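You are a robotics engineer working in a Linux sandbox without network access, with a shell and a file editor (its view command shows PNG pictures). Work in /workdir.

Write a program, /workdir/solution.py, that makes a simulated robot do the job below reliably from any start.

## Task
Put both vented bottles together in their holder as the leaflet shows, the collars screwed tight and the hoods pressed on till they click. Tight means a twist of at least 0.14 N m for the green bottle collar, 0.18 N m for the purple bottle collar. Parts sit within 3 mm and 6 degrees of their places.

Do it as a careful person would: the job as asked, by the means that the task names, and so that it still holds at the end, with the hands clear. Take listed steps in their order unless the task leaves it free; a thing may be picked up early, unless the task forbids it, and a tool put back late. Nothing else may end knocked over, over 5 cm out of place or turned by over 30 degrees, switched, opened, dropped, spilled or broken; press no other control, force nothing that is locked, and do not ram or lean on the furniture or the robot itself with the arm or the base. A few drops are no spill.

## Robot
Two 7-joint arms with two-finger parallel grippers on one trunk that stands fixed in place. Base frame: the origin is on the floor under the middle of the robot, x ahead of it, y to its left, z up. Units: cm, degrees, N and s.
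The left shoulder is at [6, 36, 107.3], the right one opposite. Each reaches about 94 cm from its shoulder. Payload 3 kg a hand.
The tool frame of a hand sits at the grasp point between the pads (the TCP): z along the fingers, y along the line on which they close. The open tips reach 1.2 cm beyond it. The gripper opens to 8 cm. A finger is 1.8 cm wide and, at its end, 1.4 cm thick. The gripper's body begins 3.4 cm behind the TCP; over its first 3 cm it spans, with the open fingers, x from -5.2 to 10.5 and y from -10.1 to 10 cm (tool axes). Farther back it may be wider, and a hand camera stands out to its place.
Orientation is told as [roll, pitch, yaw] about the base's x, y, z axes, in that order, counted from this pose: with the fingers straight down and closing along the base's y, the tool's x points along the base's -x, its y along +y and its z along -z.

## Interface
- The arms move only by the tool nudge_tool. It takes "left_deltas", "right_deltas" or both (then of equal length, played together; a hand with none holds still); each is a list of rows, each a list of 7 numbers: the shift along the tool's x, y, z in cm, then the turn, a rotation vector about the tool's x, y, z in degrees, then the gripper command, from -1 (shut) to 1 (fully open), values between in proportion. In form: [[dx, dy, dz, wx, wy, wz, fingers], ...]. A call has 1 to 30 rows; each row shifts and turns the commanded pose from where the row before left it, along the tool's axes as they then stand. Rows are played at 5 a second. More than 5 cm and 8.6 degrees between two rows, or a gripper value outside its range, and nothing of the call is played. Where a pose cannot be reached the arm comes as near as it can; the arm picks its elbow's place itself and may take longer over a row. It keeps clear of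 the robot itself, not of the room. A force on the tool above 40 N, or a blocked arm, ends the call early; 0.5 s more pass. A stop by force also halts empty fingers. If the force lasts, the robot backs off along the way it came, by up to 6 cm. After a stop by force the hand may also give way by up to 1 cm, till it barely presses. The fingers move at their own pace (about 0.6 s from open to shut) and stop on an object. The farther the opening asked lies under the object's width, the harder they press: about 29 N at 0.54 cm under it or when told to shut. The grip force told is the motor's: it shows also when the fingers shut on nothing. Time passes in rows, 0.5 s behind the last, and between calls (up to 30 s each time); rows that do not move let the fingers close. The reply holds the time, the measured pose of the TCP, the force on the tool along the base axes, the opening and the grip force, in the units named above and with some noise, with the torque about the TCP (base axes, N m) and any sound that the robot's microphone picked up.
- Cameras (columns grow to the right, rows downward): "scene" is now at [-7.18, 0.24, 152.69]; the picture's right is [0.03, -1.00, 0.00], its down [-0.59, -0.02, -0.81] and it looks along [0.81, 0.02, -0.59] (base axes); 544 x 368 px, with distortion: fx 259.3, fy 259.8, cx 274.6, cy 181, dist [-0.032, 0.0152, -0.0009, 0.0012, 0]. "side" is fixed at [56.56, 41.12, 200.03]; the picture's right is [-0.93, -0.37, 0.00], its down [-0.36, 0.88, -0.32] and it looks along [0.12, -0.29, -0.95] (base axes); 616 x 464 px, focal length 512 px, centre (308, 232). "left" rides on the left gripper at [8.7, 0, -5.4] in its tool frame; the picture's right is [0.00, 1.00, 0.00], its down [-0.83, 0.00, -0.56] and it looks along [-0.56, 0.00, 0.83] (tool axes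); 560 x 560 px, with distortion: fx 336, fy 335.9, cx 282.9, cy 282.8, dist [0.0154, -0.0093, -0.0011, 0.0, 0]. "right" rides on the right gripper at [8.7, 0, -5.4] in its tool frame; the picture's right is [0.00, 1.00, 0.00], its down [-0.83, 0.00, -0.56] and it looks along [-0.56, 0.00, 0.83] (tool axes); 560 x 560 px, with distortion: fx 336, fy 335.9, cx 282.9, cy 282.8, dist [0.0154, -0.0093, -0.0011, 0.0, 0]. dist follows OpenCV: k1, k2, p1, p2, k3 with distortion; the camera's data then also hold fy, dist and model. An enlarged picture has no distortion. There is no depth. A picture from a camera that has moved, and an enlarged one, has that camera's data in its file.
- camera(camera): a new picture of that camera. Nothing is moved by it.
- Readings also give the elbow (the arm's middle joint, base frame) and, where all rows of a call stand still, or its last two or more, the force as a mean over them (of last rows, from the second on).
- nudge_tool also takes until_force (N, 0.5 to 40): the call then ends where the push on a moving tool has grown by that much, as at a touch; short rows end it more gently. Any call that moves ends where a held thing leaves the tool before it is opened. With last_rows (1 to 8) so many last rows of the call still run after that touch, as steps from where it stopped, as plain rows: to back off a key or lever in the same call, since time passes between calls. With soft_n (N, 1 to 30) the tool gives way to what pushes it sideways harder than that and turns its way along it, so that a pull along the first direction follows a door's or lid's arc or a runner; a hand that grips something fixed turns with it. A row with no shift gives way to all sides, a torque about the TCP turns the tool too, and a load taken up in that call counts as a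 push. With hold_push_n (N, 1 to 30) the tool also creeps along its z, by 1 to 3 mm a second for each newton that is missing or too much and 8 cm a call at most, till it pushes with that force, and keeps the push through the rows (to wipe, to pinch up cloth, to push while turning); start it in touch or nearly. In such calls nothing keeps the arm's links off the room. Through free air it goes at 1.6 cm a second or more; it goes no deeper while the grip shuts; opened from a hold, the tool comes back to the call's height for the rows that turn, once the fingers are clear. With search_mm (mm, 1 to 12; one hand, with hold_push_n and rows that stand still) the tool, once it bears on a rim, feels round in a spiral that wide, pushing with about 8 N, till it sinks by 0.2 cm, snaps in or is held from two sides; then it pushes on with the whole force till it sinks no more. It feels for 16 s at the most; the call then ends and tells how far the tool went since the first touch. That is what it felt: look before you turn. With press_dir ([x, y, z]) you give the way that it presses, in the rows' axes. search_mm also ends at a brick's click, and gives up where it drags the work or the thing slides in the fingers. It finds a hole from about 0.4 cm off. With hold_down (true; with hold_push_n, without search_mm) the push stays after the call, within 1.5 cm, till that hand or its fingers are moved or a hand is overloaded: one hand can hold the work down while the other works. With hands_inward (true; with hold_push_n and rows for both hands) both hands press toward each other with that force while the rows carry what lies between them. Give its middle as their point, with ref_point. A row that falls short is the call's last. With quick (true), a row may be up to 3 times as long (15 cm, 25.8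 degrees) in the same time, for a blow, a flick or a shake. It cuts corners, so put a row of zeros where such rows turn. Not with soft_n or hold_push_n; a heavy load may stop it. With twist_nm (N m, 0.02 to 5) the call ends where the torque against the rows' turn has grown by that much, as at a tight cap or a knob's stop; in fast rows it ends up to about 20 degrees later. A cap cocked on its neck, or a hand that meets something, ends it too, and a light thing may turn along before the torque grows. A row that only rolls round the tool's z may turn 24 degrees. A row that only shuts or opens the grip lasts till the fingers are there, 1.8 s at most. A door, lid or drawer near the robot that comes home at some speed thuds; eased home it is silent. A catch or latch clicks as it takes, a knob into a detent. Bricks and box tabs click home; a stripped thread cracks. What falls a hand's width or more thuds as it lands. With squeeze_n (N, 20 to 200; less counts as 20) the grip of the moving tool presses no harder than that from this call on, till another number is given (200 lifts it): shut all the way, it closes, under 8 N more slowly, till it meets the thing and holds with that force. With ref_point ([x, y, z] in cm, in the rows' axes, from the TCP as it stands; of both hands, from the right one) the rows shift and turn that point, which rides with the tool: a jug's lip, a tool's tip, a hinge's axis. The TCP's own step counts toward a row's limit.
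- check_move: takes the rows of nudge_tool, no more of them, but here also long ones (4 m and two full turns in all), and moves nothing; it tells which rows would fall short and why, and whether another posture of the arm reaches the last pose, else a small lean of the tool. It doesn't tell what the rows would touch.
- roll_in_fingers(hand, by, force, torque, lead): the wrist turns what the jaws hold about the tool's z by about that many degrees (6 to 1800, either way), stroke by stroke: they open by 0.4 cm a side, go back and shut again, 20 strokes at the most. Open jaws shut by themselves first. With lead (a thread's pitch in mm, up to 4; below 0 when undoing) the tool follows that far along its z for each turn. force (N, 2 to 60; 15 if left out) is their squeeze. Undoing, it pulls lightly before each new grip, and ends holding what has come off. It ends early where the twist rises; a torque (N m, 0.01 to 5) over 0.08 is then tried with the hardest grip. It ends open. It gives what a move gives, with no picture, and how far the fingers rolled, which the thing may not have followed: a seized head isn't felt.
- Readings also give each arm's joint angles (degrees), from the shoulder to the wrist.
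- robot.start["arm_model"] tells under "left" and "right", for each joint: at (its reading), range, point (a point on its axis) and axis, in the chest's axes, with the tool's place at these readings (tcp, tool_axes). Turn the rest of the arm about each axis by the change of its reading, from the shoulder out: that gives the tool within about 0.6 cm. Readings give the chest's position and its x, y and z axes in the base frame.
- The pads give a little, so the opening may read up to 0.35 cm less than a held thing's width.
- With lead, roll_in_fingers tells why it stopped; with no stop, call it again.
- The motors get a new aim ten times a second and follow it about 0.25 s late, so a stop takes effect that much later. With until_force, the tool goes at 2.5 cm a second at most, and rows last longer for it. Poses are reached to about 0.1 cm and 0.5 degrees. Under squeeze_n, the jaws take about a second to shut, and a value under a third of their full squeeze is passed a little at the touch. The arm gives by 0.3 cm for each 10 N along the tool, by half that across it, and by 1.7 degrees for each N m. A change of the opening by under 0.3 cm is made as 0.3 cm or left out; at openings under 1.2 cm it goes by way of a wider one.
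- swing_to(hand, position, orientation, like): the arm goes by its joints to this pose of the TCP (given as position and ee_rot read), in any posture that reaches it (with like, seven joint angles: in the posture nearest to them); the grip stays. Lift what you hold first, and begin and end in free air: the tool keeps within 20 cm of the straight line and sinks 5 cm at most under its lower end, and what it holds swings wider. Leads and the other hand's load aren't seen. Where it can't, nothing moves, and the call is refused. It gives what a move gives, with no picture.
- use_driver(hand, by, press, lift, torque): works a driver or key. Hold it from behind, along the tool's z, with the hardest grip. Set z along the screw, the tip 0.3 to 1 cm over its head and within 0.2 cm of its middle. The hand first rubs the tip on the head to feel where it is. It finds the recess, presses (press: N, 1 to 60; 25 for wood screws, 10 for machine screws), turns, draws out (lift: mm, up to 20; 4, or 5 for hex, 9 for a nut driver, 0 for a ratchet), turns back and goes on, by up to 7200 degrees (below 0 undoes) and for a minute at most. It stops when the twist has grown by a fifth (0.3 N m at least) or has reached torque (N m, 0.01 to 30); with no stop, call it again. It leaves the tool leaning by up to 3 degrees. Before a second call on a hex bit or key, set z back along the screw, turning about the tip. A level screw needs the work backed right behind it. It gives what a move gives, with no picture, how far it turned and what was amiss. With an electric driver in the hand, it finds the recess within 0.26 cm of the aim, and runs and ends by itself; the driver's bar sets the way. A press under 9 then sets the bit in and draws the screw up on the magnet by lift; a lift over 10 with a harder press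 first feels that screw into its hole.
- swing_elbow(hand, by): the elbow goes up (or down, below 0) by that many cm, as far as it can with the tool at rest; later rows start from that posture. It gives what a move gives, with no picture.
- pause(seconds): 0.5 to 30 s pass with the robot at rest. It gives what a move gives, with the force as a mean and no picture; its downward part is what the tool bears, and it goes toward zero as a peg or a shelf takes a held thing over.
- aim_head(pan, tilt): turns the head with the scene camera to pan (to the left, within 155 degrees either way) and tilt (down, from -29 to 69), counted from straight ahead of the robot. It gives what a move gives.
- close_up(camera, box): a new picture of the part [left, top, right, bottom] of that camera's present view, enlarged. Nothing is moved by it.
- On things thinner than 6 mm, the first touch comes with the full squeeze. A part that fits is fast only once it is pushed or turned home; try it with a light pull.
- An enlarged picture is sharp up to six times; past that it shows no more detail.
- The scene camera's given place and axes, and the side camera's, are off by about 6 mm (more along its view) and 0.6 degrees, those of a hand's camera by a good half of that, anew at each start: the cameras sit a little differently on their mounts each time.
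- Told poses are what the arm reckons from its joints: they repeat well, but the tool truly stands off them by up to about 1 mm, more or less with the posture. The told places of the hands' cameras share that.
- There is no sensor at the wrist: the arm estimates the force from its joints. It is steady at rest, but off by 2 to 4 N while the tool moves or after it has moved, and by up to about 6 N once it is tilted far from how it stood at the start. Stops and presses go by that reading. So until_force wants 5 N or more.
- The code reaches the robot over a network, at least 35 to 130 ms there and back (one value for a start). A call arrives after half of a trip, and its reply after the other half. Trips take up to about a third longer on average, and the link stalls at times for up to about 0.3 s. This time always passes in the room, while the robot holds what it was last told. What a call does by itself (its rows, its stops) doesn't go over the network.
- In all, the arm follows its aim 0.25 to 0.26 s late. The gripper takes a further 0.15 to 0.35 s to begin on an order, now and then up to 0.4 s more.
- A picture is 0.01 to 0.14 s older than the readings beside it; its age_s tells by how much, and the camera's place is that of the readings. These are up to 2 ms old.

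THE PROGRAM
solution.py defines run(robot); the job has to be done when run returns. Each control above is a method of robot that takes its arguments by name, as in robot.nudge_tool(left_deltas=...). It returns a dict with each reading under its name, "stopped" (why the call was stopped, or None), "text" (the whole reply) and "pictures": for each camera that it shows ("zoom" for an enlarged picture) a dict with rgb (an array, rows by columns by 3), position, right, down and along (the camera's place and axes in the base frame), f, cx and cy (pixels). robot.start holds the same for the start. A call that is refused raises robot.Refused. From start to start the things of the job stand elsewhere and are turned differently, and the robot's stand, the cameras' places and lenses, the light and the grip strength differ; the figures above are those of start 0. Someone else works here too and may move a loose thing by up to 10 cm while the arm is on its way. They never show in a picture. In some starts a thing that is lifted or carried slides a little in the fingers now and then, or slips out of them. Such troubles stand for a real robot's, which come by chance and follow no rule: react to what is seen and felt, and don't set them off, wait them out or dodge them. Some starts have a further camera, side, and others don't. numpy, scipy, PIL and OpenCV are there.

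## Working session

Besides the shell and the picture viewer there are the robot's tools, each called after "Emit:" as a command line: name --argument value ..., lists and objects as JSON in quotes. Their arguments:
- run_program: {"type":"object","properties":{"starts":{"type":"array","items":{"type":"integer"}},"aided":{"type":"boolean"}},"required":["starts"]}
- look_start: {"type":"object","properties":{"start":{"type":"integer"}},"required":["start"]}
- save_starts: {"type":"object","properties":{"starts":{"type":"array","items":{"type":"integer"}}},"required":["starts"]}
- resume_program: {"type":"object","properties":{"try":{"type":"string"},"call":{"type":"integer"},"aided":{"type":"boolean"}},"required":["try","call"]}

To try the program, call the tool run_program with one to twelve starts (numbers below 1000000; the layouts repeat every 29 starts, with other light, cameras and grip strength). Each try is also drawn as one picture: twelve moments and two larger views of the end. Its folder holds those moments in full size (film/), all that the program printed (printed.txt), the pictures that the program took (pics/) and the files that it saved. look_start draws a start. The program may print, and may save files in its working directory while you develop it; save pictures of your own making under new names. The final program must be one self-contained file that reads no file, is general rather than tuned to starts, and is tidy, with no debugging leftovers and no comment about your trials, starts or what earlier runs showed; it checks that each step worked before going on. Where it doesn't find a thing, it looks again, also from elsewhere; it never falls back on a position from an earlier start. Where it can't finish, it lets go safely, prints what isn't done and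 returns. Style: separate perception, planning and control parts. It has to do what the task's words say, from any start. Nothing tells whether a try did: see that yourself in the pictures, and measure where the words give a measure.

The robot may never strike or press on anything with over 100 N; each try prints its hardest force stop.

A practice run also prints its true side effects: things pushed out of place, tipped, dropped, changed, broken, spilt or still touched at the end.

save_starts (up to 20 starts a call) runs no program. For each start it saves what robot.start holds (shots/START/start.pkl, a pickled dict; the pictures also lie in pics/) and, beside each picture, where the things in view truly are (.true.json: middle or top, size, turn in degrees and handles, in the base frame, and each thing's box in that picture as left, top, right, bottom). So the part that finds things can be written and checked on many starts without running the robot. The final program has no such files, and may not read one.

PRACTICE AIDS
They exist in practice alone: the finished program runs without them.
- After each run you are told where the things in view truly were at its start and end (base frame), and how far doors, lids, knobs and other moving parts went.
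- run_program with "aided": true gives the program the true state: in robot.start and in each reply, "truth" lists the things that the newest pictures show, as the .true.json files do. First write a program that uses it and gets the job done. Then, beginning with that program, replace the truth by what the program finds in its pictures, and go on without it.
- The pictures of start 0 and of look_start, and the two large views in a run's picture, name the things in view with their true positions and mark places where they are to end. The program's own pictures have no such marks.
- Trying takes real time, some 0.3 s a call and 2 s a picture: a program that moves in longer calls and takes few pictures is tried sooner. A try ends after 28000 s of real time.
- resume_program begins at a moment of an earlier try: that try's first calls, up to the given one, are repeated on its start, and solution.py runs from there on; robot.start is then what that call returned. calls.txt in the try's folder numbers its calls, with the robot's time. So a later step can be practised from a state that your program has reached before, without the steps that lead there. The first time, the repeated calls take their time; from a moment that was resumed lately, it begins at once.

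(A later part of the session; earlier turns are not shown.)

Emit:
run_program --starts '[29,30,31,32,33,35,36,37,38,39,40,41]' --aided true

```text
start 29: the program ran to its end; ended at 956 s after 639 calls; force stops 0; side effects: none; picture: runs/046_start29/film.png
truly, at the start (base frame, cm): twin bottle holder middle [75.0, 1.8, 92.8], turned -65.0 degrees; tall vented bottle middle [76.0, 28.5, 98.1], turned -91.0 degrees; wide vent tube middle [76.6, 36.4, 98.1], turned 179.0 degrees; wide latex teat middle [68.4, 20.6, 93.4], turned 179.0 degrees; short vented bottle middle [78.7, -25.7, 96.6], turned -85.0 degrees; narrow vent tube middle [79.9, -33.6, 96.6], turned -175.0 degrees; narrow latex teat middle [70.5, -18.4, 93.4], turned -175.0 degrees; green bottle collar middle [75.9, 20.0, 92.5], turned 179.0 degrees; green teat hood middle [68.0, 28.6, 93.6], turned 179.0 degrees; purple bottle collar middle [77.9, -17.2, 92.5], turned -175.0 degrees; purple teat hood middle [70.7, -26.4, 93.6], turned -175.0 degrees; short bottle rack middle [74.6, -25.5, 94.7], turned -85.0 degrees; tall bottle rack middle [72.0, 28.0, 96.2], turned -91.0 degrees
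truly, at the end (base frame, cm): twin bottle holder middle [75.1, 1.8, 92.8], turned -64.0 degrees; tall vented bottle middle [72.8, 6.4, 98.5], turned -119.0 degrees; wide vent tube middle [72.9, 6.5, 101.0], turned 149.0 degrees; wide latex teat middle [72.8, 6.4, 107.5], turned 136.0 degrees; short vented bottle middle [77.4, -2.8, 97.0], turned -72.0 degrees; narrow vent tube middle [77.4, -2.8, 99.5], turned -141.0 degrees; narrow latex teat middle [77.3, -2.7, 104.5], turned -137.0 degrees; green bottle collar middle [72.8, 6.4, 105.2], turned -50.0 degrees; green teat hood middle [72.8, 6.4, 108.0], turned 159.0 degrees; purple bottle collar middle [77.4, -2.8, 102.2], turned 22.0 degrees; purple teat hood middle [77.4, -2.8, 105.0], turned -140.0 degrees; tall bottle rack middle [72.0, 28.0, 96.2], turned -91.0 degrees; short bottle rack middle [74.6, -25.5, 94.7], turned -85.0 degrees
aw -136->-136
   TRUTH 178 narrow latex teat [77.1, -2.8, 104.5] -> [77.1, -2.8, 106.8] tilt 0 yaw -129->-129
   TRUTH 178 purple bottle collar [77.2, -2.9, 102.7] -> [77.2, -2.8, 104.9] tilt 0 yaw -85->-85
   TRUTH 184 short vented bottle [77.3, -2.9, 98.9] -> [77.3, -2.9, 97.0] tilt 0 yaw -69->-69
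   TRUTH 184 narrow vent tube [77.2, -2.9, 101.3] -> [77.2, -2.9, 99.5] tilt 0 yaw -136->-136
   TRUTH 184 narrow latex teat [77.1, -2.9, 106.4] -> [77.2, -2.9, 104.5] tilt 0 yaw -129->-129
   TRUTH 184 purple bottle collar [77.2, -2.9, 104.5] -> [77.3, -2.9, 102.7] tilt 0 yaw -85->-85
Trouble: a pose was out of reach
plan left 25 turn 60 15 2.2
   TRUTH 201 short vented bottle [77.2, -2.9, 97.1] -> [77.1, -2.8, 99.3] tilt 2 yaw -69->-69
   TRUTH 201 narrow vent tube [77.0, -2.8, 99.5] -> [77.0, -2.7, 101.7] tilt 2 yaw -136->-136
   TRUTH 201 narrow latex teat [76.9, -2.7, 104.6] -> [76.9, -2.6, 106.8] tilt 2 yaw -127->-127
   TRUTH 201 purple bottle collar [77.0, -2.8, 102.7] -> [77.0, -2.7, 104.9] tilt 2 yaw -85->-85
   TRUTH 205 short vented bottle [77.1, -2.8, 99.3] -> [77.2, -2.8, 97.1] tilt 2 yaw -69->-69
   TRUTH 205 narrow vent tube [77.0, -2.7, 101.8] -> [77.0, -2.7, 99.5] tilt 2 yaw -136->-136
   TRUTH 205 narrow latex teat [76.9, -2.6, 106.8] -> [76.9, -2.6, 104.6] tilt 2 yaw -127->-127
   TRUTH 205 purple bottle collar [77.0, -2.7, 105.0] -> [77.0, -2.7, 102.7] tilt 2 yaw -85->-85
Trouble: a pose was out of reach
plan right 20 turn -5 15 2.2
Trouble: a pose was out of reach
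plan left 25 turn 60 15 2.2
   TRUTH 231 short vented bottle [77.1, -2.8, 97.1] -> [77.2, -2.8, 99.3] tilt 2 yaw -69->-69
   TRUTH 231 narrow vent tube [77.0, -2.7, 99.6] -> [77.0, -2.7, 101.7] tilt 2 yaw -135->-135
   TRUTH 231 narrow latex teat [76.9, -2.6, 104.6] -> [76.9, -2.6, 106.7] tilt 2 yaw -127->-127
   TRUTH 231 purple bottle collar [77.0, -2.7, 102.8] -> [77.0, -2.7, 104.9] tilt 2 yaw -85->-85
LOCK purple hand 610 true 602 603 605 607 609 610 610 610
   TRUTH 443 short vented bottle [77.1, -2.8, 99.2] -> [77.1, -2.8, 97.1] tilt 3 yaw -73->-73
   TRUTH 443 narrow vent tube [76.9, -2.9, 101.6] -> [76.9, -2.9, 99.5] tilt 3 yaw -142->-142
   TRUTH 443 narrow latex teat [76.7, -2.9, 106.6] -> [76.7, -2.9, 104.5] tilt 3 yaw -138->-138
   TRUTH 443 purple bottle collar [76.9, -2.9, 104.3] -> [76.9, -2.9, 102.3] tilt 3 yaw 21->21
plan right 25 turn 60 75 0.0
LOCK green hand 605 true 592 594 594 594 595 596 595 596
Both bottles are together.
calls 639 pics 97 real 1931 cpu 47

start 30: the program ran to its end; ended at 824 s after 519 calls; force stops 0; side effects: none; picture: runs/046_start30/film.png
truly, at the start (base frame, cm): twin bottle holder middle [76.9, 2.7, 92.8], turned -85.0 degrees; tall vented bottle middle [74.9, 33.2, 98.1], turned -90.0 degrees; wide vent tube middle [75.3, 41.2, 98.1], turned -180.0 degrees; wide latex teat middle [67.4, 25.2, 93.4], turned -180.0 degrees; short vented bottle middle [77.0, -22.8, 96.6], turned -79.0 degrees; narrow vent tube middle [79.1, -30.5, 96.6], turned -169.0 degrees; narrow latex teat middle [68.1, -16.4, 93.4], turned -169.0 degrees; green bottle collar middle [74.9, 24.7, 92.5], turned -180.0 degrees; green teat hood middle [66.9, 33.2, 93.6], turned -180.0 degrees; purple bottle collar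 middle [75.4, -14.4, 92.5], turned -169.0 degrees; purple teat hood middle [69.2, -24.4, 93.6], turned -169.0 degrees; tall bottle rack middle [70.9, 32.7, 96.2], turned -90.0 degrees; short bottle rack middle [73.0, -23.1, 94.7], turned -79.0 degrees; bottle leaflet middle [90.8, 35.8, 104.3], turned -91.0 degrees
truly, at the end (base frame, cm): twin bottle holder middle [76.8, 2.6, 92.8], turned -85.0 degrees; tall vented bottle middle [76.3, 7.9, 98.5], turned -124.0 degrees; wide vent tube middle [76.4, 7.9, 101.0], turned 153.0 degrees; wide latex teat middle [76.4, 7.8, 107.5], turned 147.0 degrees; short vented bottle middle [77.3, -2.6, 97.0], turned -67.0 degrees; narrow vent tube middle [77.3, -2.5, 99.5], turned -143.0 degrees; narrow latex teat middle [77.3, -2.6, 104.5], turned -144.0 degrees; green bottle collar middle [76.3, 7.9, 105.2], turned -77.0 degrees; green teat hood middle [76.3, 7.9, 108.0], turned -180.0 degrees; purple bottle collar middle [77.3, -2.6, 102.2], turned -15.0 degrees; purple teat hood middle [77.3, -2.6, 105.0], turned -155.0 degrees; tall bottle rack middle [70.9, 32.7, 96.2], turned -90.0 degrees; short bottle rack middle [73.0, -23.1, 94.7], turned -79.0 degrees
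plan left 25 turn 50 25 2.2
   TRUTH 176 short vented bottle [77.3, -2.6, 97.1] -> [77.4, -2.6, 99.2] tilt 1 yaw -64->-64
   TRUTH 176 narrow vent tube [77.4, -2.7, 99.5] -> [77.5, -2.6, 101.6] tilt 1 yaw -144->-144
   TRUTH 176 narrow latex teat [77.5, -2.7, 104.6] -> [77.5, -2.7, 106.7] tilt 1 yaw -146->-146
   TRUTH 176 purple bottle collar [77.4, -2.7, 102.7] -> [77.4, -2.6, 104.8] tilt 1 yaw -179->-179
LOCK purple hand 557 true 546 548 550 550 551 551 553 555
   TRUTH 293 short vented bottle [77.3, -2.6, 99.2] -> [77.4, -2.6, 97.1] tilt 2 yaw -67->-67
   TRUTH 293 narrow vent tube [77.4, -2.5, 101.7] -> [77.5, -2.6, 99.6] tilt 2 yaw -142->-142
   TRUTH 293 narrow latex teat [77.7, -2.5, 106.7] -> [77.7, -2.5, 104.6] tilt 2 yaw -143->-143
   TRUTH 293 purple bottle collar [77.5, -2.5, 104.4] -> [77.6, -2.5, 102.3] tilt 2 yaw -15->-15
plan right -5 turn 30 70 0.0
LOCK green hand 633 true 622 624 627 629 629 630 630 631
   TRUTH 472 green teat hood [66.9, 33.2, 93.6] -> [72.7, 25.8, 93.6] tilt 0 yaw -180->180
Trouble: the green hood has been moved
Both bottles are together.
calls 519 pics 88 real 1686 cpu 42

start 31: the program ran to its end; ended at 721 s after 473 calls; force stops 0; side effects: none; picture: runs/046_start31/film.png
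truly, at the start (base frame, cm): twin bottle holder middle [73.3, 3.1, 92.8], turned -98.0 degrees; tall vented bottle middle [75.3, 28.3, 98.1], turned -90.0 degrees; wide vent tube middle [75.7, 36.3, 98.1], turned -180.0 degrees; wide latex teat middle [67.8, 20.2, 93.4], turned -180.0 degrees; short vented bottle middle [80.2, -23.2, 96.6], turned -95.0 degrees; narrow vent tube middle [80.1, -31.2, 96.6], turned 175.0 degrees; narrow latex teat middle [73.4, -14.6, 93.4], turned 175.0 degrees; green bottle collar middle [75.3, 19.8, 92.5], turned -180.0 degrees; green teat hood middle [67.3, 28.2, 93.6], turned -180.0 degrees; purple bottle collar middle [80.9, -14.7, 92.5], turned 175.0 degrees; purple teat hood middle [72.2, -22.5, 93.6], turned 175.0 degrees; short bottle rack middle [76.3, -22.4, 94.7], turned -95.0 degrees; tall bottle rack middle [71.3, 27.8, 96.2], turned -90.0 degrees; dark coffee pod middle [91.0, -34.0, 92.3], turned -90.0 degrees
truly, at the end (base frame, cm): twin bottle holder middle [73.2, 3.1, 92.8], turned -98.0 degrees; tall vented bottle middle [74.1, 8.2, 98.5], turned -121.0 degrees; wide vent tube middle [74.1, 8.2, 101.0], turned 158.0 degrees; wide latex teat middle [74.0, 8.1, 107.5], turned 147.0 degrees; short vented bottle middle [72.6, -2.1, 97.0], turned -79.0 degrees; narrow vent tube middle [72.6, -2.1, 99.5], turned -165.0 degrees; narrow latex teat middle [72.5, -2.2, 104.5], turned 163.0 degrees; green bottle collar middle [74.1, 8.2, 105.2], turned -48.0 degrees; green teat hood middle [74.1, 8.2, 108.0], turned 166.0 degrees; purple bottle collar middle [72.6, -2.1, 102.2], turned -21.0 degrees; purple teat hood middle [72.6, -2.1, 105.0], turned -169.0 degrees; tall bottle rack middle [71.3, 27.8, 96.2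], turned -90.0 degrees; short bottle rack middle [76.3, -22.4, 94.7], turned -95.0 degrees
plan left 25 turn 50 30 2.2
   TRUTH 177 short vented bottle [72.7, -2.1, 97.1] -> [72.6, -2.0, 99.2] tilt 0 yaw -78->-78
   TRUTH 177 narrow vent tube [72.7, -2.1, 99.5] -> [72.7, -2.0, 101.7] tilt 0 yaw -164->-164
   TRUTH 177 narrow latex teat [72.6, -2.1, 104.5] -> [72.6, -2.1, 106.7] tilt 0 yaw 166->166
   TRUTH 177 purple bottle collar [72.7, -2.1, 102.7] -> [72.7, -2.0, 104.9] tilt 0 yaw 171->171
LOCK purple hand 543 true 541 543 544 546 547 549 551 551
   TRUTH 271 short vented bottle [72.6, -2.0, 99.2] -> [72.6, -2.0, 97.1] tilt 1 yaw -80->-80
   TRUTH 271 narrow vent tube [72.7, -2.0, 101.7] -> [72.7, -2.0, 99.5] tilt 1 yaw -166->-166
   TRUTH 271 narrow latex teat [72.7, -2.0, 106.7] -> [72.7, -2.0, 104.5] tilt 1 yaw 162->162
   TRUTH 271 purple bottle collar [72.7, -2.0, 104.4] -> [72.7, -2.0, 102.3] tilt 1 yaw -22->-22
plan right -10 turn 25 75 0.0
LOCK green hand 604 true 593 596 597 600 601 601 601 602
Both bottles are together.
calls 473 pics 82 real 1451 cpu 41

start 32: the program ran to its end; ended at 1031 s after 649 calls; force stops 0; side effects: none; picture: runs/046_start32/film.png
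truly, at the start (base frame, cm): twin bottle holder middle [78.8, 1.6, 92.8], turned -74.0 degrees; tall vented bottle middle [74.9, 28.1, 98.1], turned -93.0 degrees; wide vent tube middle [75.8, 36.1, 98.1], turned 177.0 degrees; wide latex teat middle [67.1, 20.4, 93.4], turned 177.0 degrees; short vented bottle middle [80.2, -25.0, 96.6], turned -88.0 degrees; narrow vent tube middle [81.0, -33.0, 96.6], turned -178.0 degrees; narrow latex teat middle [72.4, -17.3, 93.4], turned -178.0 degrees; green bottle collar middle [74.5, 19.6, 92.5], turned 177.0 degrees; green teat hood middle [66.9, 28.4, 93.6], turned 177.0 degrees; purple bottle collar middle [79.8, -16.5, 92.5], turned -178.0 degrees; purple teat hood middle [72.2, -25.3, 93.6], turned -178.0 degrees; tall bottle rack middle [70.9, 27.8, 96.2], turned -93.0 degrees; short bottle rack middle [76.2, -24.7, 94.7], turned -88.0 degrees
truly, at the end (base frame, cm): twin bottle holder middle [78.8, 1.6, 92.8], turned -74.0 degrees; tall vented bottle middle [77.2, 6.5, 98.5], turned -123.0 degrees; wide vent tube middle [77.3, 6.4, 101.0], turned 157.0 degrees; wide latex teat middle [77.3, 6.4, 107.5], turned 146.0 degrees; short vented bottle middle [80.3, -3.4, 97.0], turned -75.0 degrees; narrow vent tube middle [80.3, -3.4, 99.5], turned -158.0 degrees; narrow latex teat middle [80.3, -3.4, 104.5], turned -145.0 degrees; green bottle collar middle [74.5, 19.6, 92.5], turned 177.0 degrees; green teat hood middle [66.9, 28.4, 93.6], turned 177.0 degrees; purple bottle collar middle [80.3, -3.4, 102.7], turned -169.0 degrees; purple teat hood middle [72.2, -25.3, 93.6], turned -178.0 degrees; tall bottle rack middle [70.9, 27.8, 96.2], turned -93.0 degrees; short bottle rack middle [76.2, -24.7, 94.7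], turned -88.0 degrees
9.5, -3.4, 114.3] -> [63.8, 4.5, 115.2] tilt 11 yaw -145->160
   TRUTH 631 short vented bottle [62.4, 4.9, 107.8] -> [64.3, -4.0, 109.1] tilt 16 yaw -130->-90
   TRUTH 631 narrow vent tube [62.9, 4.7, 110.2] -> [65.0, -3.7, 111.4] tilt 16 yaw 147->-174
   TRUTH 631 narrow latex teat [63.8, 4.5, 115.2] -> [66.3, -3.1, 116.2] tilt 16 yaw 160->-160
   TRUTH 633 short vented bottle [64.3, -4.0, 109.0] -> [61.2, 15.9, 107.0] tilt 6 yaw -90->-130
   TRUTH 633 narrow vent tube [65.0, -3.7, 111.4] -> [61.5, 15.8, 109.4] tilt 6 yaw -174->147
   TRUTH 633 narrow latex teat [66.3, -3.2, 116.2] -> [62.0, 15.7, 114.4] tilt 6 yaw -160->161
   TRUTH 635 short vented bottle [61.2, 15.9, 107.0] -> [64.3, 6.7, 108.9] tilt 16 yaw -130->-90
   TRUTH 635 narrow vent tube [61.6, 15.8, 109.4] -> [65.0, 7.0, 111.3] tilt 16 yaw 147->-174
   TRUTH 635 narrow latex teat [62.0, 15.7, 114.4] -> [66.2, 7.5, 116.1] tilt 16 yaw 161->-160
   TRUTH 637 short vented bottle [64.3, 6.7, 108.9] -> [62.5, -8.4, 107.7] tilt 11 yaw -90->-130
   TRUTH 637 narrow vent tube [65.0, 7.0, 111.3] -> [63.0, -8.5, 110.1] tilt 11 yaw -174->146
   TRUTH 637 narrow latex teat [66.2, 7.5, 116.1] -> [63.9, -8.8, 115.1] tilt 11 yaw -160->160
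   TRUTH 639 short vented bottle [62.5, -8.4, 107.8] -> [64.3, -17.3, 109.0] tilt 15 yaw -130->-90
   TRUTH 639 narrow vent tube [63.0, -8.5, 110.1] -> [64.9, -17.0, 111.4] tilt 15 yaw 146->-174
   TRUTH 639 narrow latex teat [63.9, -8.8, 115.1] -> [66.2, -16.5, 116.2] tilt 15 yaw 160->-160
Trouble: the purple collar does not go in
   TRUTH 641 short vented bottle [64.3, -17.3, 109.0] -> [80.2, -3.4, 106.8] tilt 0 yaw -90->-75
   TRUTH 641 narrow vent tube [64.9, -17.0, 111.4] -> [80.3, -3.3, 109.3] tilt 0 yaw -174->-158
   TRUTH 641 narrow latex teat [66.2, -16.5, 116.2] -> [80.3, -3.4, 114.3] tilt 0 yaw -160->-144
   TRUTH 642 short vented bottle [80.2, -3.4, 106.8] -> [80.3, -3.4, 98.0] tilt 0 yaw -75->-75
   TRUTH 642 narrow vent tube [80.3, -3.3, 109.3] -> [80.3, -3.4, 100.4] tilt 0 yaw -158->-158
   TRUTH 642 narrow latex teat [80.3, -3.4, 114.3] -> [80.3, -3.4, 105.5] tilt 0 yaw -144->-145
   TRUTH 643 short vented bottle [80.3, -3.4, 98.0] -> [80.3, -3.4, 97.0] tilt 0 yaw -75->-75
   TRUTH 643 narrow vent tube [80.3, -3.4, 100.4] -> [80.4, -3.4, 99.5] tilt 0 yaw -158->-158
   TRUTH 643 narrow latex teat [80.3, -3.4, 105.5] -> [80.4, -3.4, 104.5] tilt 0 yaw -145->-145
Not done: purple collar, purple hood, green collar, green hood
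calls 649 pics 272 real 2384 cpu 266

start 33: the program ran to its end; ended at 979 s after 666 calls; force stops 0; side effects: none; picture: runs/046_start33/film.png
truly, at the start (base frame, cm): twin bottle holder middle [78.1, 4.7, 92.8], turned -87.0 degrees; tall vented bottle middle [75.7, 29.3, 98.1], turned -89.0 degrees; wide vent tube middle [76.1, 37.3, 98.1], turned -179.0 degrees; wide latex teat middle [68.4, 21.2, 93.4], turned -179.0 degrees; short vented bottle middle [78.1, -21.5, 96.6], turned -87.0 degrees; narrow vent tube middle [79.0, -29.5, 96.6], turned -177.0 degrees; narrow latex teat middle [70.1, -14.0, 93.4], turned -177.0 degrees; green bottle collar middle [75.9, 20.8, 92.5], turned -179.0 degrees; green teat hood middle [67.7, 29.1, 93.6], turned -179.0 degrees; purple bottle collar middle [77.6, -13.1, 92.5], turned -177.0 degrees; purple teat hood middle [70.1, -22.0, 93.6], turned -177.0 degrees; short bottle rack middle [74.0, -21.3, 94.7], turned -87.0 degrees; dark coffee pod middle [91.0, -34.0, 92.3], turned -90.0 degrees; coffee bean dish middle [94.0, -18.0, 93.3], turned -90.0 degrees; mild coffee pod middle [91.0, -39.5, 92.3], turned -90.0 degrees; tall bottle rack middle [71.8, 28.7, 96.2], turned -89.0 degrees
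truly, at the end (base frame, cm): twin bottle holder middle [78.0, 4.6, 92.8], turned -86.0 degrees; tall vented bottle middle [77.6, 9.8, 98.5], turned -106.0 degrees; wide vent tube middle [77.6, 9.8, 101.0], turned -158.0 degrees; short vented bottle middle [78.4, -0.6, 97.0], turned -78.0 degrees; narrow vent tube middle [78.4, -0.6, 99.5], turned -160.0 degrees; narrow latex teat middle [78.4, -0.5, 104.5], turned -161.0 degrees; green bottle collar middle [77.6, 9.8, 105.2], turned -108.0 degrees; green teat hood middle [77.6, 9.8, 108.0], turned 167.0 degrees; purple bottle collar middle [78.4, -0.6, 102.2], turned -78.0 degrees; purple teat hood middle [78.4, -0.6, 105.0], turned -162.0 degrees; tall bottle rack middle [71.8, 28.7, 96.2], turned -89.0 degrees; short bottle rack middle [74.0, -21.3, 94.7], turned -87.0 degrees
   TRUTH 153 purple bottle collar [77.6, -13.1, 92.5] -> [71.1, -15.0, 92.5] tilt 0 yaw -177->-177
Trouble: the purple collar has been moved
plan left 5 turn 45 15 2.2
   TRUTH 215 short vented bottle [78.4, -0.5, 97.1] -> [78.5, -0.5, 99.3] tilt 1 yaw -75->-75
   TRUTH 215 narrow vent tube [78.5, -0.6, 99.5] -> [78.5, -0.6, 101.7] tilt 1 yaw -156->-156
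   TRUTH 215 narrow latex teat [78.5, -0.6, 104.5] -> [78.6, -0.7, 106.8] tilt 1 yaw -154->-154
   TRUTH 215 purple bottle collar [78.5, -0.6, 102.7] -> [78.5, -0.6, 104.9] tilt 1 yaw 174->174
LOCK purple hand 611 true 600 602 604 606 608 609 609 610
   TRUTH 427 short vented bottle [78.4, -0.6, 99.2] -> [78.4, -0.6, 97.0] tilt 0 yaw -78->-78
   TRUTH 427 narrow vent tube [78.4, -0.6, 101.7] -> [78.3, -0.7, 99.5] tilt 0 yaw -160->-160
   TRUTH 427 narrow latex teat [78.4, -0.5, 106.7] -> [78.4, -0.6, 104.5] tilt 0 yaw -161->-161
   TRUTH 427 purple bottle collar [78.4, -0.6, 104.4] -> [78.4, -0.6, 102.2] tilt 0 yaw -78->-78
plan right 5 turn 40 75 0.0
LOCK green hand 661 true 656 656 660 662 664 664 663 663
Both bottles are together.
calls 666 pics 94 real 2152 cpu 44

start 35: the program ran to its end; ended at 834 s after 581 calls; force stops 0; side effects: none; picture: runs/046_start35/film.png
truly, at the start (base frame, cm): twin bottle holder middle [78.6, 2.3, 92.8], turned -91.0 degrees; tall vented bottle middle [76.5, 29.0, 98.1], turned -90.0 degrees; wide vent tube middle [77.0, 37.0, 98.1], turned 180.0 degrees; wide latex teat middle [69.0, 21.0, 93.4], turned 180.0 degrees; short vented bottle middle [80.6, -25.5, 96.6], turned -89.0 degrees; narrow vent tube middle [81.2, -33.5, 96.6], turned -179.0 degrees; narrow latex teat middle [73.0, -17.6, 93.4], turned -179.0 degrees; green bottle collar middle [76.5, 20.5, 92.5], turned 180.0 degrees; green teat hood middle [68.5, 29.0, 93.6], turned 180.0 degrees; purple bottle collar middle [80.5, -17.0, 92.5], turned -179.0 degrees; purple teat hood middle [72.6, -25.6, 93.6], turned -179.0 degrees; tall bottle rack middle [72.5, 28.5, 96.2], turned -90.0 degrees; short bottle rack middle [76.6,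 -25.1, 94.7], turned -89.0 degrees; bottle leaflet middle [91.5, 38.5, 104.3], turned -90.0 degrees
truly, at the end (base frame, cm): twin bottle holder middle [78.5, 2.3, 92.8], turned -91.0 degrees; tall vented bottle middle [78.5, 7.5, 98.5], turned -123.0 degrees; wide vent tube middle [78.5, 7.5, 101.0], turned 156.0 degrees; wide latex teat middle [78.5, 7.4, 107.5], turned 145.0 degrees; short vented bottle middle [78.4, -2.9, 97.0], turned -78.0 degrees; narrow vent tube middle [78.4, -2.9, 99.5], turned -159.0 degrees; narrow latex teat middle [78.5, -2.9, 104.5], turned -158.0 degrees; green bottle collar middle [78.5, 7.5, 105.2], turned -52.0 degrees; green teat hood middle [78.5, 7.5, 108.0], turned 165.0 degrees; purple bottle collar middle [78.4, -2.9, 102.2], turned -32.0 degrees; purple teat hood middle [78.4, -2.9, 105.0], turned -164.0 degrees; tall bottle rack middle [72.5, 28.5, 96.2], turned -90.0 degrees; short bottle rack middle [76.6, -25.1, 94.7], turned -89.0 degrees
plan left 0 turn 40 15 2.2
   TRUTH 181 short vented bottle [78.5, -3.0, 97.1] -> [78.5, -2.9, 99.2] tilt 1 yaw -74->-74
   TRUTH 181 narrow vent tube [78.6, -3.0, 99.5] -> [78.6, -3.0, 101.6] tilt 1 yaw -155->-155
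   TRUTH 181 narrow latex teat [78.6, -3.1, 104.6] -> [78.6, -3.1, 106.7] tilt 1 yaw -153->-153
   TRUTH 181 purple bottle collar [78.5, -3.0, 102.7] -> [78.5, -3.0, 104.8] tilt 1 yaw 175->175
LOCK purple hand 567 true 559 561 563 565 565 564 565 565
   TRUTH 365 short vented bottle [78.5, -2.9, 99.2] -> [78.5, -3.0, 97.1] tilt 1 yaw -78->-78
   TRUTH 365 narrow vent tube [78.6, -2.9, 101.6] -> [78.6, -3.0, 99.5] tilt 1 yaw -159->-159
   TRUTH 365 narrow latex teat [78.7, -2.9, 106.6] -> [78.7, -3.0, 104.5] tilt 1 yaw -158->-158
   TRUTH 365 purple bottle collar [78.6, -2.9, 104.4] -> [78.6, -3.0, 102.2] tilt 1 yaw -32->-32
plan right -15 turn 10 60 0.0
LOCK green hand 612 true 598 600 602 604 604 604 604 605
Both bottles are together.
calls 581 pics 82 real 1769 cpu 38

start 36: the program ran to its end; ended at 720 s after 472 calls; force stops 0; side effects: none; picture: runs/046_start36/film.png
truly, at the start (base frame, cm): twin bottle holder middle [76.6, 4.2, 92.8], turned -103.0 degrees; tall vented bottle middle [74.7, 30.8, 98.1], turned -90.0 degrees; wide vent tube middle [75.2, 38.8, 98.1], turned -180.0 degrees; wide latex teat middle [67.3, 22.8, 93.4], turned -180.0 degrees; short vented bottle middle [79.6, -21.9, 96.6], turned -83.0 degrees; narrow vent tube middle [81.0, -29.7, 96.6], turned -173.0 degrees; narrow latex teat middle [71.3, -14.8, 93.4], turned -173.0 degrees; green bottle collar middle [74.8, 22.3, 92.5], turned -180.0 degrees; green teat hood middle [66.7, 30.8, 93.6], turned -180.0 degrees; purple bottle collar middle [78.7, -13.4, 92.5], turned -173.0 degrees; purple teat hood middle [71.7, -22.8, 93.6], turned -173.0 degrees; tall bottle rack middle [70.7, 30.3, 96.2], turned -90.0 degrees; short bottle rack middle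 [75.6, -21.8, 94.7], turned -83.0 degrees; bottle leaflet middle [91.5, 38.5, 104.3], turned -90.0 degrees
truly, at the end (base frame, cm): twin bottle holder middle [76.6, 4.3, 92.8], turned -103.0 degrees; tall vented bottle middle [77.7, 9.4, 98.5], turned -118.0 degrees; wide vent tube middle [77.7, 9.4, 101.0], turned 169.0 degrees; wide latex teat middle [77.7, 9.4, 107.5], turned 150.0 degrees; short vented bottle middle [75.3, -0.7, 97.0], turned -68.0 degrees; narrow vent tube middle [75.3, -0.7, 99.5], turned -112.0 degrees; narrow latex teat middle [75.4, -0.8, 104.5], turned -115.0 degrees; green bottle collar middle [77.7, 9.4, 105.2], turned -62.0 degrees; green teat hood middle [77.7, 9.4, 108.0], turned 166.0 degrees; purple bottle collar middle [75.3, -0.7, 102.2], turned 43.0 degrees; purple teat hood middle [75.3, -0.7, 105.0], turned -158.0 degrees; tall bottle rack middle [70.7, 30.3, 96.2], turned -90.0 degrees; short bottle rack middle [75.6, -21.8, 94.7], turned -83.0 degrees
plan left 25 turn 50 40 2.2
   TRUTH 179 short vented bottle [75.4, -0.7, 97.1] -> [75.4, -0.7, 99.2] tilt 0 yaw -67->-67
   TRUTH 179 narrow vent tube [75.3, -0.8, 99.5] -> [75.3, -0.7, 101.7] tilt 0 yaw -132->-132
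   TRUTH 179 narrow latex teat [75.3, -0.8, 104.5] -> [75.3, -0.7, 106.7] tilt 0 yaw -148->-148
   TRUTH 179 purple bottle collar [75.4, -0.7, 102.7] -> [75.4, -0.7, 104.9] tilt 0 yaw -120->-120
LOCK purple hand 556 true 545 547 549 552 552 554 555 556
   TRUTH 259 short vented bottle [75.4, -0.9, 99.2] -> [75.4, -0.8, 97.1] tilt 1 yaw -69->-69
   TRUTH 259 narrow vent tube [75.5, -0.9, 101.6] -> [75.4, -0.8, 99.5] tilt 1 yaw -113->-113
   TRUTH 259 narrow latex teat [75.6, -0.9, 106.6] -> [75.5, -0.9, 104.5] tilt 1 yaw -116->-116
   TRUTH 259 purple bottle collar [75.5, -0.9, 104.4] -> [75.4, -0.8, 102.3] tilt 1 yaw 42->42
plan right -15 turn 15 65 0.0
LOCK green hand 613 true 603 605 607 610 612 614 614 618
Both bottles are together.
calls 472 pics 82 real 1493 cpu 39

start 37: the program ran to its end; ended at 816 s after 521 calls; force stops 0; side effects: none; picture: runs/046_start37/film.png
truly, at the start (base frame, cm): twin bottle holder middle [70.1, 4.4, 92.8], turned -84.0 degrees; tall vented bottle middle [76.5, 29.0, 98.1], turned -90.0 degrees; wide vent tube middle [77.0, 37.0, 98.1], turned 180.0 degrees; wide latex teat middle [69.0, 21.0, 93.4], turned 180.0 degrees; short vented bottle middle [77.5, -21.2, 96.6], turned -91.0 degrees; narrow vent tube middle [77.9, -29.2, 96.6], turned 179.0 degrees; narrow latex teat middle [70.1, -13.1, 93.4], turned 179.0 degrees; green bottle collar middle [76.5, 20.5, 92.5], turned 180.0 degrees; green teat hood middle [68.5, 29.0, 93.6], turned 180.0 degrees; purple bottle collar middle [77.6, -12.7, 92.5], turned 179.0 degrees; purple teat hood middle [69.5, -21.1, 93.6], turned 179.0 degrees; short bottle rack middle [73.5, -20.7, 94.7], turned -91.0 degrees; tall bottle rack middle [72.5, 28.5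, 96.2], turned -90.0 degrees
truly, at the end (base frame, cm): twin bottle holder middle [70.1, 4.4, 92.8], turned -84.0 degrees; tall vented bottle middle [69.6, 9.5, 98.5], turned -121.0 degrees; wide vent tube middle [69.6, 9.5, 101.0], turned 155.0 degrees; wide latex teat middle [69.6, 9.4, 107.5], turned -161.0 degrees; short vented bottle middle [70.7, -0.7, 97.0], turned -73.0 degrees; narrow vent tube middle [70.6, -0.8, 99.5], turned -157.0 degrees; narrow latex teat middle [70.6, -0.7, 104.5], turned 170.0 degrees; green bottle collar middle [69.6, 9.5, 105.2], turned -92.0 degrees; green teat hood middle [69.6, 9.5, 108.0], turned 160.0 degrees; purple bottle collar middle [70.7, -0.7, 102.2], turned -69.0 degrees; purple teat hood middle [70.7, -0.7, 105.0], turned -165.0 degrees; tall bottle rack middle [72.5, 28.5, 96.2], turned -90.0 degrees; short bottle rack middle [73.5, -20.7, 94.7], turned -91.0 degrees
plan right 40 turn 65 25 0.0
LOCK purple hand 610 true 598 600 602 604 606 606 606 606
plan right 5 turn 40 75 0.0
LOCK green hand 605 true 593 595 597 599 599 599 600 600
Both bottles are together.
calls 521 pics 82 real 1696 cpu 39

start 38: the program ran to its end; ended at 930 s after 645 calls; force stops 0; side effects: none; picture: runs/046_start38/film.png
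truly, at the start (base frame, cm): twin bottle holder middle [78.6, 2.8, 92.8], turned -99.0 degrees; tall vented bottle middle [76.5, 29.0, 98.1], turned -90.0 degrees; wide vent tube middle [77.0, 37.0, 98.1], turned 180.0 degrees; wide latex teat middle [69.0, 21.0, 93.4], turned 180.0 degrees; short vented bottle middle [79.8, -23.3, 96.6], turned -73.0 degrees; narrow vent tube middle [82.6, -30.9, 96.6], turned -163.0 degrees; narrow latex teat middle [70.3, -17.8, 93.4], turned -163.0 degrees; green bottle collar middle [76.5, 20.5, 92.5], turned 180.0 degrees; green teat hood middle [68.5, 29.0, 93.6], turned 180.0 degrees; purple bottle collar middle [77.4, -15.2, 92.5], turned -163.0 degrees; purple teat hood middle [72.2, -25.6, 93.6], turned -163.0 degrees; tall bottle rack middle [72.5, 28.5, 96.2], turned -90.0 degrees; short bottle rack middle [75.9, -24.0, 94.7], turned -73.0 degrees
truly, at the end (base frame, cm): twin bottle holder middle [78.5, 2.9, 92.8], turned -99.0 degrees; tall vented bottle middle [79.4, 8.1, 98.5], turned -121.0 degrees; wide vent tube middle [79.5, 8.1, 101.0], turned -162.0 degrees; wide latex teat middle [79.4, 8.0, 107.5], turned -172.0 degrees; short vented bottle middle [77.8, -2.2, 97.0], turned -60.0 degrees; narrow vent tube middle [77.8, -2.2, 99.5], turned -136.0 degrees; narrow latex teat middle [77.9, -2.3, 104.5], turned -155.0 degrees; green bottle collar middle [79.4, 8.1, 105.2], turned -70.0 degrees; green teat hood middle [79.4, 8.1, 108.0], turned 165.0 degrees; purple bottle collar middle [77.8, -2.2, 102.2], turned -74.0 degrees; purple teat hood middle [77.8, -2.2, 105.0], turned -146.0 degrees; tall bottle rack middle [72.5, 28.5, 96.2], turned -90.0 degrees; short bottle rack middle [75.7, -25.1,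 94.7], turned -72.0 degrees
   TRUTH 104 narrow latex teat [70.3, -17.8, 93.4] -> [78.1, -21.2, 93.4] tilt 0 yaw -163->-175
Trouble: the purple teat has been moved
Trouble: the green teat does not sit in its place
plan right 65 turn -65 15 2.2
   TRUTH 218 short vented bottle [77.9, -2.2, 97.1] -> [77.9, -2.2, 99.3] tilt 1 yaw -58->-58
   TRUTH 218 narrow vent tube [77.9, -2.2, 99.5] -> [78.0, -2.2, 101.7] tilt 1 yaw -140->-140
   TRUTH 218 narrow latex teat [78.0, -2.2, 104.6] -> [78.0, -2.1, 106.7] tilt 1 yaw -158->-158
   TRUTH 218 purple bottle collar [78.0, -2.2, 102.7] -> [78.0, -2.2, 104.9] tilt 1 yaw 177->177
LOCK purple hand 614 true 600 602 604 606 608 610 610 610
   TRUTH 433 purple teat hood [72.2, -25.9, 93.6] -> [72.1, -26.8, 93.6] tilt 0 yaw -163->-162
   TRUTH 433 short bottle rack [75.9, -24.2, 94.7] -> [75.7, -25.1, 94.7] tilt 0 yaw -73->-72
   TRUTH 434 short vented bottle [77.9, -2.3, 99.1] -> [77.9, -2.3, 97.1] tilt 0 yaw -61->-61
   TRUTH 434 narrow vent tube [77.9, -2.3, 101.6] -> [77.9, -2.3, 99.5] tilt 0 yaw -137->-137
   TRUTH 434 narrow latex teat [78.1, -2.3, 106.6] -> [78.0, -2.3, 104.5] tilt 0 yaw -157->-157
   TRUTH 434 purple bottle collar [78.0, -2.3, 104.3] -> [78.0, -2.3, 102.2] tilt 0 yaw -76->-76
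plan right -15 turn 10 60 0.0
LOCK green hand 607 true 597 596 596 596 597 599 601 601
Trouble: the purple hood has shifted
Both bottles are together.
calls 645 pics 101 real 2058 cpu 52

start 39: the program ran to its end; ended at 945 s after 625 calls; force stops 0; side effects: none; picture: runs/046_start39/film.png
truly, at the start (base frame, cm): twin bottle holder middle [71.3, -1.0, 92.8], turned -92.0 degrees; tall vented bottle middle [75.7, 27.6, 98.1], turned -89.0 degrees; wide vent tube middle [76.0, 35.6, 98.1], turned -179.0 degrees; wide latex teat middle [68.3, 19.5, 93.4], turned -179.0 degrees; short vented bottle middle [79.5, -27.6, 96.6], turned -97.0 degrees; narrow vent tube middle [79.0, -35.6, 96.6], turned 173.0 degrees; narrow latex teat middle [73.1, -18.7, 93.4], turned 173.0 degrees; green bottle collar middle [75.9, 19.1, 92.5], turned -179.0 degrees; green teat hood middle [67.7, 27.4, 93.6], turned -179.0 degrees; purple bottle collar middle [80.6, -19.2, 92.5], turned 173.0 degrees; purple teat hood middle [71.6, -26.6, 93.6], turned 173.0 degrees; tall bottle rack middle [71.7, 27.0, 96.2], turned -89.0 degrees; bottle leaflet middle [91.5, 38.5, 104.3], turned -90.0 degrees; short bottle rack middle [75.6, -26.6, 94.7], turned -97.0 degrees; puree pot middle [93.0, 5.0, 93.5], turned -90.0 degrees
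truly, at the end (base frame, cm): twin bottle holder middle [71.2, -1.0, 92.8], turned -93.0 degrees; tall vented bottle middle [69.2, 12.3, 94.6], turned -23.0 degrees; wide vent tube middle [67.6, 10.2, 93.9], turned 143.0 degrees; wide latex teat middle [63.7, 4.7, 93.3], turned 139.0 degrees; short vented bottle middle [71.0, -6.2, 97.0], turned -81.0 degrees; narrow vent tube middle [71.1, -6.1, 99.5], turned -169.0 degrees; narrow latex teat middle [71.1, -6.1, 104.5], turned 163.0 degrees; green bottle collar middle [65.0, 6.5, 93.7], turned 123.0 degrees; green teat hood middle [67.7, 27.4, 93.6], turned -179.0 degrees; purple bottle collar middle [71.0, -6.2, 102.2], turned -56.0 degrees; purple teat hood middle [71.6, -26.5, 93.6], turned 173.0 degrees; tall bottle rack middle [71.7, 27.0, 96.2], turned -89.0 degrees; short bottle rack middle [75.6, -26.6, 94.7], turned -97.0 degrees
] tilt 1 yaw 145->144
   TRUTH 441 tall vented bottle [71.4, 4.2, 105.5] -> [63.7, -4.2, 105.3] tilt 0 yaw -124->-84
   TRUTH 441 wide vent tube [71.4, 4.1, 108.0] -> [63.7, -4.2, 107.8] tilt 0 yaw 157->-163
   TRUTH 441 wide latex teat [71.5, 4.0, 114.5] -> [63.7, -4.2, 114.3] tilt 0 yaw 144->-176
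   TRUTH 443 tall vented bottle [63.7, -4.2, 105.3] -> [65.2, 3.9, 106.4] tilt 5 yaw -84->-123
   TRUTH 443 wide vent tube [63.7, -4.3, 107.8] -> [65.4, 3.7, 108.9] tilt 5 yaw -163->157
   TRUTH 443 wide latex teat [63.8, -4.3, 114.3] -> [66.0, 3.4, 115.4] tilt 5 yaw -176->145
   TRUTH 445 tall vented bottle [65.3, 3.9, 106.5] -> [62.8, -15.4, 105.5] tilt 5 yaw -123->-84
   TRUTH 445 wide vent tube [65.4, 3.7, 108.9] -> [62.6, -15.6, 107.9] tilt 5 yaw 157->-163
   TRUTH 445 wide latex teat [66.0, 3.4, 115.4] -> [62.1, -15.7, 114.4] tilt 5 yaw 145->-176
   TRUTH 447 tall vented bottle [62.8, -15.5, 105.5] -> [65.4, -7.0, 106.4] tilt 5 yaw -84->-123
   TRUTH 447 wide vent tube [62.6, -15.6, 107.9] -> [65.6, -7.1, 108.8] tilt 5 yaw -163->157
   TRUTH 447 wide latex teat [62.1, -15.8, 114.4] -> [66.1, -7.4, 115.3] tilt 5 yaw -176->145
Trouble: the green collar does not go in
   TRUTH 449 tall vented bottle [65.4, -7.0, 106.4] -> [76.0, 19.0, 105.4] tilt 0 yaw -123->-133
   TRUTH 449 wide vent tube [65.6, -7.2, 108.8] -> [75.9, 18.9, 107.9] tilt 0 yaw 157->147
   TRUTH 449 wide latex teat [66.1, -7.4, 115.3] -> [76.0, 18.9, 114.4] tilt 0 yaw 145->135
   TRUTH 451 tall vented bottle [75.9, 19.1, 105.4] -> [75.8, 19.0, 98.1] tilt 0 yaw -134->-134
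   TRUTH 451 wide vent tube [75.8, 19.0, 107.8] -> [75.8, 19.0, 100.6] tilt 0 yaw 147->147
   TRUTH 451 wide latex teat [75.8, 19.0, 114.3] -> [75.8, 19.0, 107.1] tilt 0 yaw 134->134
Trouble: the left hand met something
   TRUTH 484 tall vented bottle [75.8, 19.0, 98.1] -> [68.9, 12.5, 94.7] tilt 98 yaw -134->-25
   TRUTH 484 wide vent tube [75.8, 19.0, 100.6] -> [67.3, 10.4, 93.9] tilt 93 yaw 147->142
   TRUTH 484 wide latex teat [75.8, 19.0, 107.1] -> [63.5, 4.9, 93.3] tilt 99 yaw 134->137
   TRUTH 484 green bottle collar [75.8, 19.0, 105.3] -> [64.7, 6.7, 93.7] tilt 98 yaw 179->108
Trouble: the green bottle is not to be found
Trouble: the green bottle is not to be found
Trouble: the green bottle is not to be found
Trouble: the green bottle is not to be found
Trouble: the green bottle is not to be found
Not done: purple hood, green bottle, green vent, green teat, green collar, green hood
calls 625 pics 159 real 1805 cpu 102

start 40: the program ran to its end; ended at 855 s after 574 calls; force stops 0; side effects: none; picture: runs/046_start40/film.png
truly, at the start (base frame, cm): twin bottle holder middle [72.0, 3.4, 92.8], turned -95.0 degrees; tall vented bottle middle [75.1, 29.0, 98.1], turned -90.0 degrees; wide vent tube middle [75.6, 37.0, 98.1], turned -180.0 degrees; wide latex teat middle [67.7, 20.9, 93.4], turned -180.0 degrees; short vented bottle middle [79.0, -22.2, 96.6], turned -86.0 degrees; narrow vent tube middle [80.0, -30.1, 96.6], turned -176.0 degrees; narrow latex teat middle [70.9, -14.7, 93.4], turned -176.0 degrees; green bottle collar middle [75.2, 20.5, 92.5], turned -180.0 degrees; green teat hood middle [67.1, 28.9, 93.6], turned -180.0 degrees; purple bottle collar middle [78.4, -13.7, 92.5], turned -176.0 degrees; purple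 teat hood middle [71.0, -22.8, 93.6], turned -176.0 degrees; tall bottle rack middle [71.1, 28.5, 96.2], turned -90.0 degrees; short bottle rack middle [74.9, -22.0, 94.7], turned -86.0 degrees
truly, at the end (base frame, cm): twin bottle holder middle [72.0, 3.4, 92.8], turned -95.0 degrees; tall vented bottle middle [72.4, 8.6, 98.5], turned -109.0 degrees; wide vent tube middle [72.4, 8.6, 101.0], turned 153.0 degrees; wide latex teat middle [72.5, 8.6, 107.5], turned -168.0 degrees; short vented bottle middle [71.6, -1.8, 97.0], turned -72.0 degrees; narrow vent tube middle [71.6, -1.8, 99.5], turned -160.0 degrees; narrow latex teat middle [71.5, -1.8, 104.5], turned -144.0 degrees; green bottle collar middle [72.4, 8.6, 105.2], turned -57.0 degrees; green teat hood middle [72.4, 8.6, 108.0], turned 166.0 degrees; purple bottle collar middle [71.6, -1.8, 102.2], turned 45.0 degrees; purple teat hood middle [71.6, -1.8, 105.0], turned -161.0 degrees; tall bottle rack middle [71.1, 28.5, 96.2], turned -90.0 degrees; short bottle rack middle [74.9, -22.0, 94.7], turned -86.0 degrees
plan left 15 turn 45 15 0.0
LOCK purple hand 569 true 560 563 565 567 567 567 568 568
plan right -5 turn 30 75 0.0
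LOCK green hand 617 true 606 608 610 612 612 616 616 615
Both bottles are together.
calls 574 pics 82 real 1944 cpu 39

start 41: the program ran to its end; ended at 773 s after 516 calls; force stops 0; side effects: none; picture: runs/046_start41/film.png
truly, at the start (base frame, cm): twin bottle holder middle [76.1, 2.2, 92.8], turned -87.0 degrees; tall vented bottle middle [76.5, 29.0, 98.1], turned -90.0 degrees; wide vent tube middle [77.0, 37.0, 98.1], turned 180.0 degrees; wide latex teat middle [69.0, 21.0, 93.4], turned 180.0 degrees; short vented bottle middle [78.2, -25.0, 96.6], turned -104.0 degrees; narrow vent tube middle [76.7, -32.9, 96.6], turned 166.0 degrees; narrow latex teat middle [72.9, -15.4, 93.4], turned 166.0 degrees; green bottle collar middle [76.5, 20.5, 92.5], turned 180.0 degrees; green teat hood middle [68.5, 29.0, 93.6], turned 180.0 degrees; purple bottle collar middle [80.3, -16.8, 92.5], turned 166.0 degrees; purple teat hood middle [70.4, -23.1, 93.6], turned 166.0 degrees; short bottle rack middle [74.4, -23.6, 94.7], turned -104.0 degrees; tall bottle rack middle [72.5, 28.5, 96.2], turned -90.0 degrees; dark coffee pod middle [91.0, -34.0, 92.3], turned -90.0 degrees; mild coffee pod middle [91.0, -39.5, 92.3], turned -90.0 degrees; coffee bean dish middle [94.0, -18.0, 93.3], turned -90.0 degrees
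truly, at the end (base frame, cm): twin bottle holder middle [75.9, 2.3, 92.8], turned -88.0 degrees; tall vented bottle middle [75.8, 7.5, 98.5], turned -109.0 degrees; wide vent tube middle [75.8, 7.6, 101.0], turned 161.0 degrees; wide latex teat middle [75.8, 7.5, 107.5], turned 154.0 degrees; short vented bottle middle [76.0, -2.9, 97.0], turned -94.0 degrees; narrow vent tube middle [76.1, -2.9, 99.5], turned -162.0 degrees; narrow latex teat middle [76.1, -2.9, 104.5], turned 175.0 degrees; green bottle collar middle [75.8, 7.5, 105.2], turned -24.0 degrees; green teat hood middle [75.8, 7.5, 108.0], turned 166.0 degrees; purple bottle collar middle [76.0, -2.9, 102.2], turned -74.0 degrees; purple teat hood middle [76.0, -2.9, 105.0], turned 180.0 degrees; tall bottle rack middle [72.5, 28.5, 96.2], turned -90.0 degrees; short bottle rack middle [74.4, -23.6, 94.7], turned -104.0 degrees
plan left 25 turn 50 25 2.2
   TRUTH 178 short vented bottle [76.3, -3.0, 97.1] -> [76.2, -3.0, 99.3] tilt 1 yaw -89->-89
   TRUTH 178 narrow vent tube [76.3, -3.1, 99.5] -> [76.3, -3.0, 101.8] tilt 1 yaw -174->-174
   TRUTH 178 narrow latex teat [76.4, -3.1, 104.5] -> [76.4, -3.1, 106.8] tilt 1 yaw 159->159
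   TRUTH 178 purple bottle collar [76.3, -3.1, 102.7] -> [76.3, -3.0, 105.0] tilt 1 yaw -180->-180
LOCK purple hand 620 true 608 609 611 611 611 611 610 610
   TRUTH 336 short vented bottle [76.2, -3.0, 99.3] -> [76.2, -3.0, 97.1] tilt 3 yaw -95->-95
   TRUTH 336 narrow vent tube [76.4, -2.9, 101.7] -> [76.4, -2.9, 99.6] tilt 3 yaw -163->-163
   TRUTH 336 narrow latex teat [76.6, -2.8, 106.7] -> [76.7, -2.8, 104.6] tilt 3 yaw 174->174
   TRUTH 336 purple bottle collar [76.4, -2.9, 104.4] -> [76.5, -2.9, 102.3] tilt 3 yaw -75->-75
plan right 0 turn 35 70 0.0
LOCK green hand 573 true 568 570 572 574 575 575 576 576
Both bottles are together.
calls 516 pics 82 real 1661 cpu 39
```

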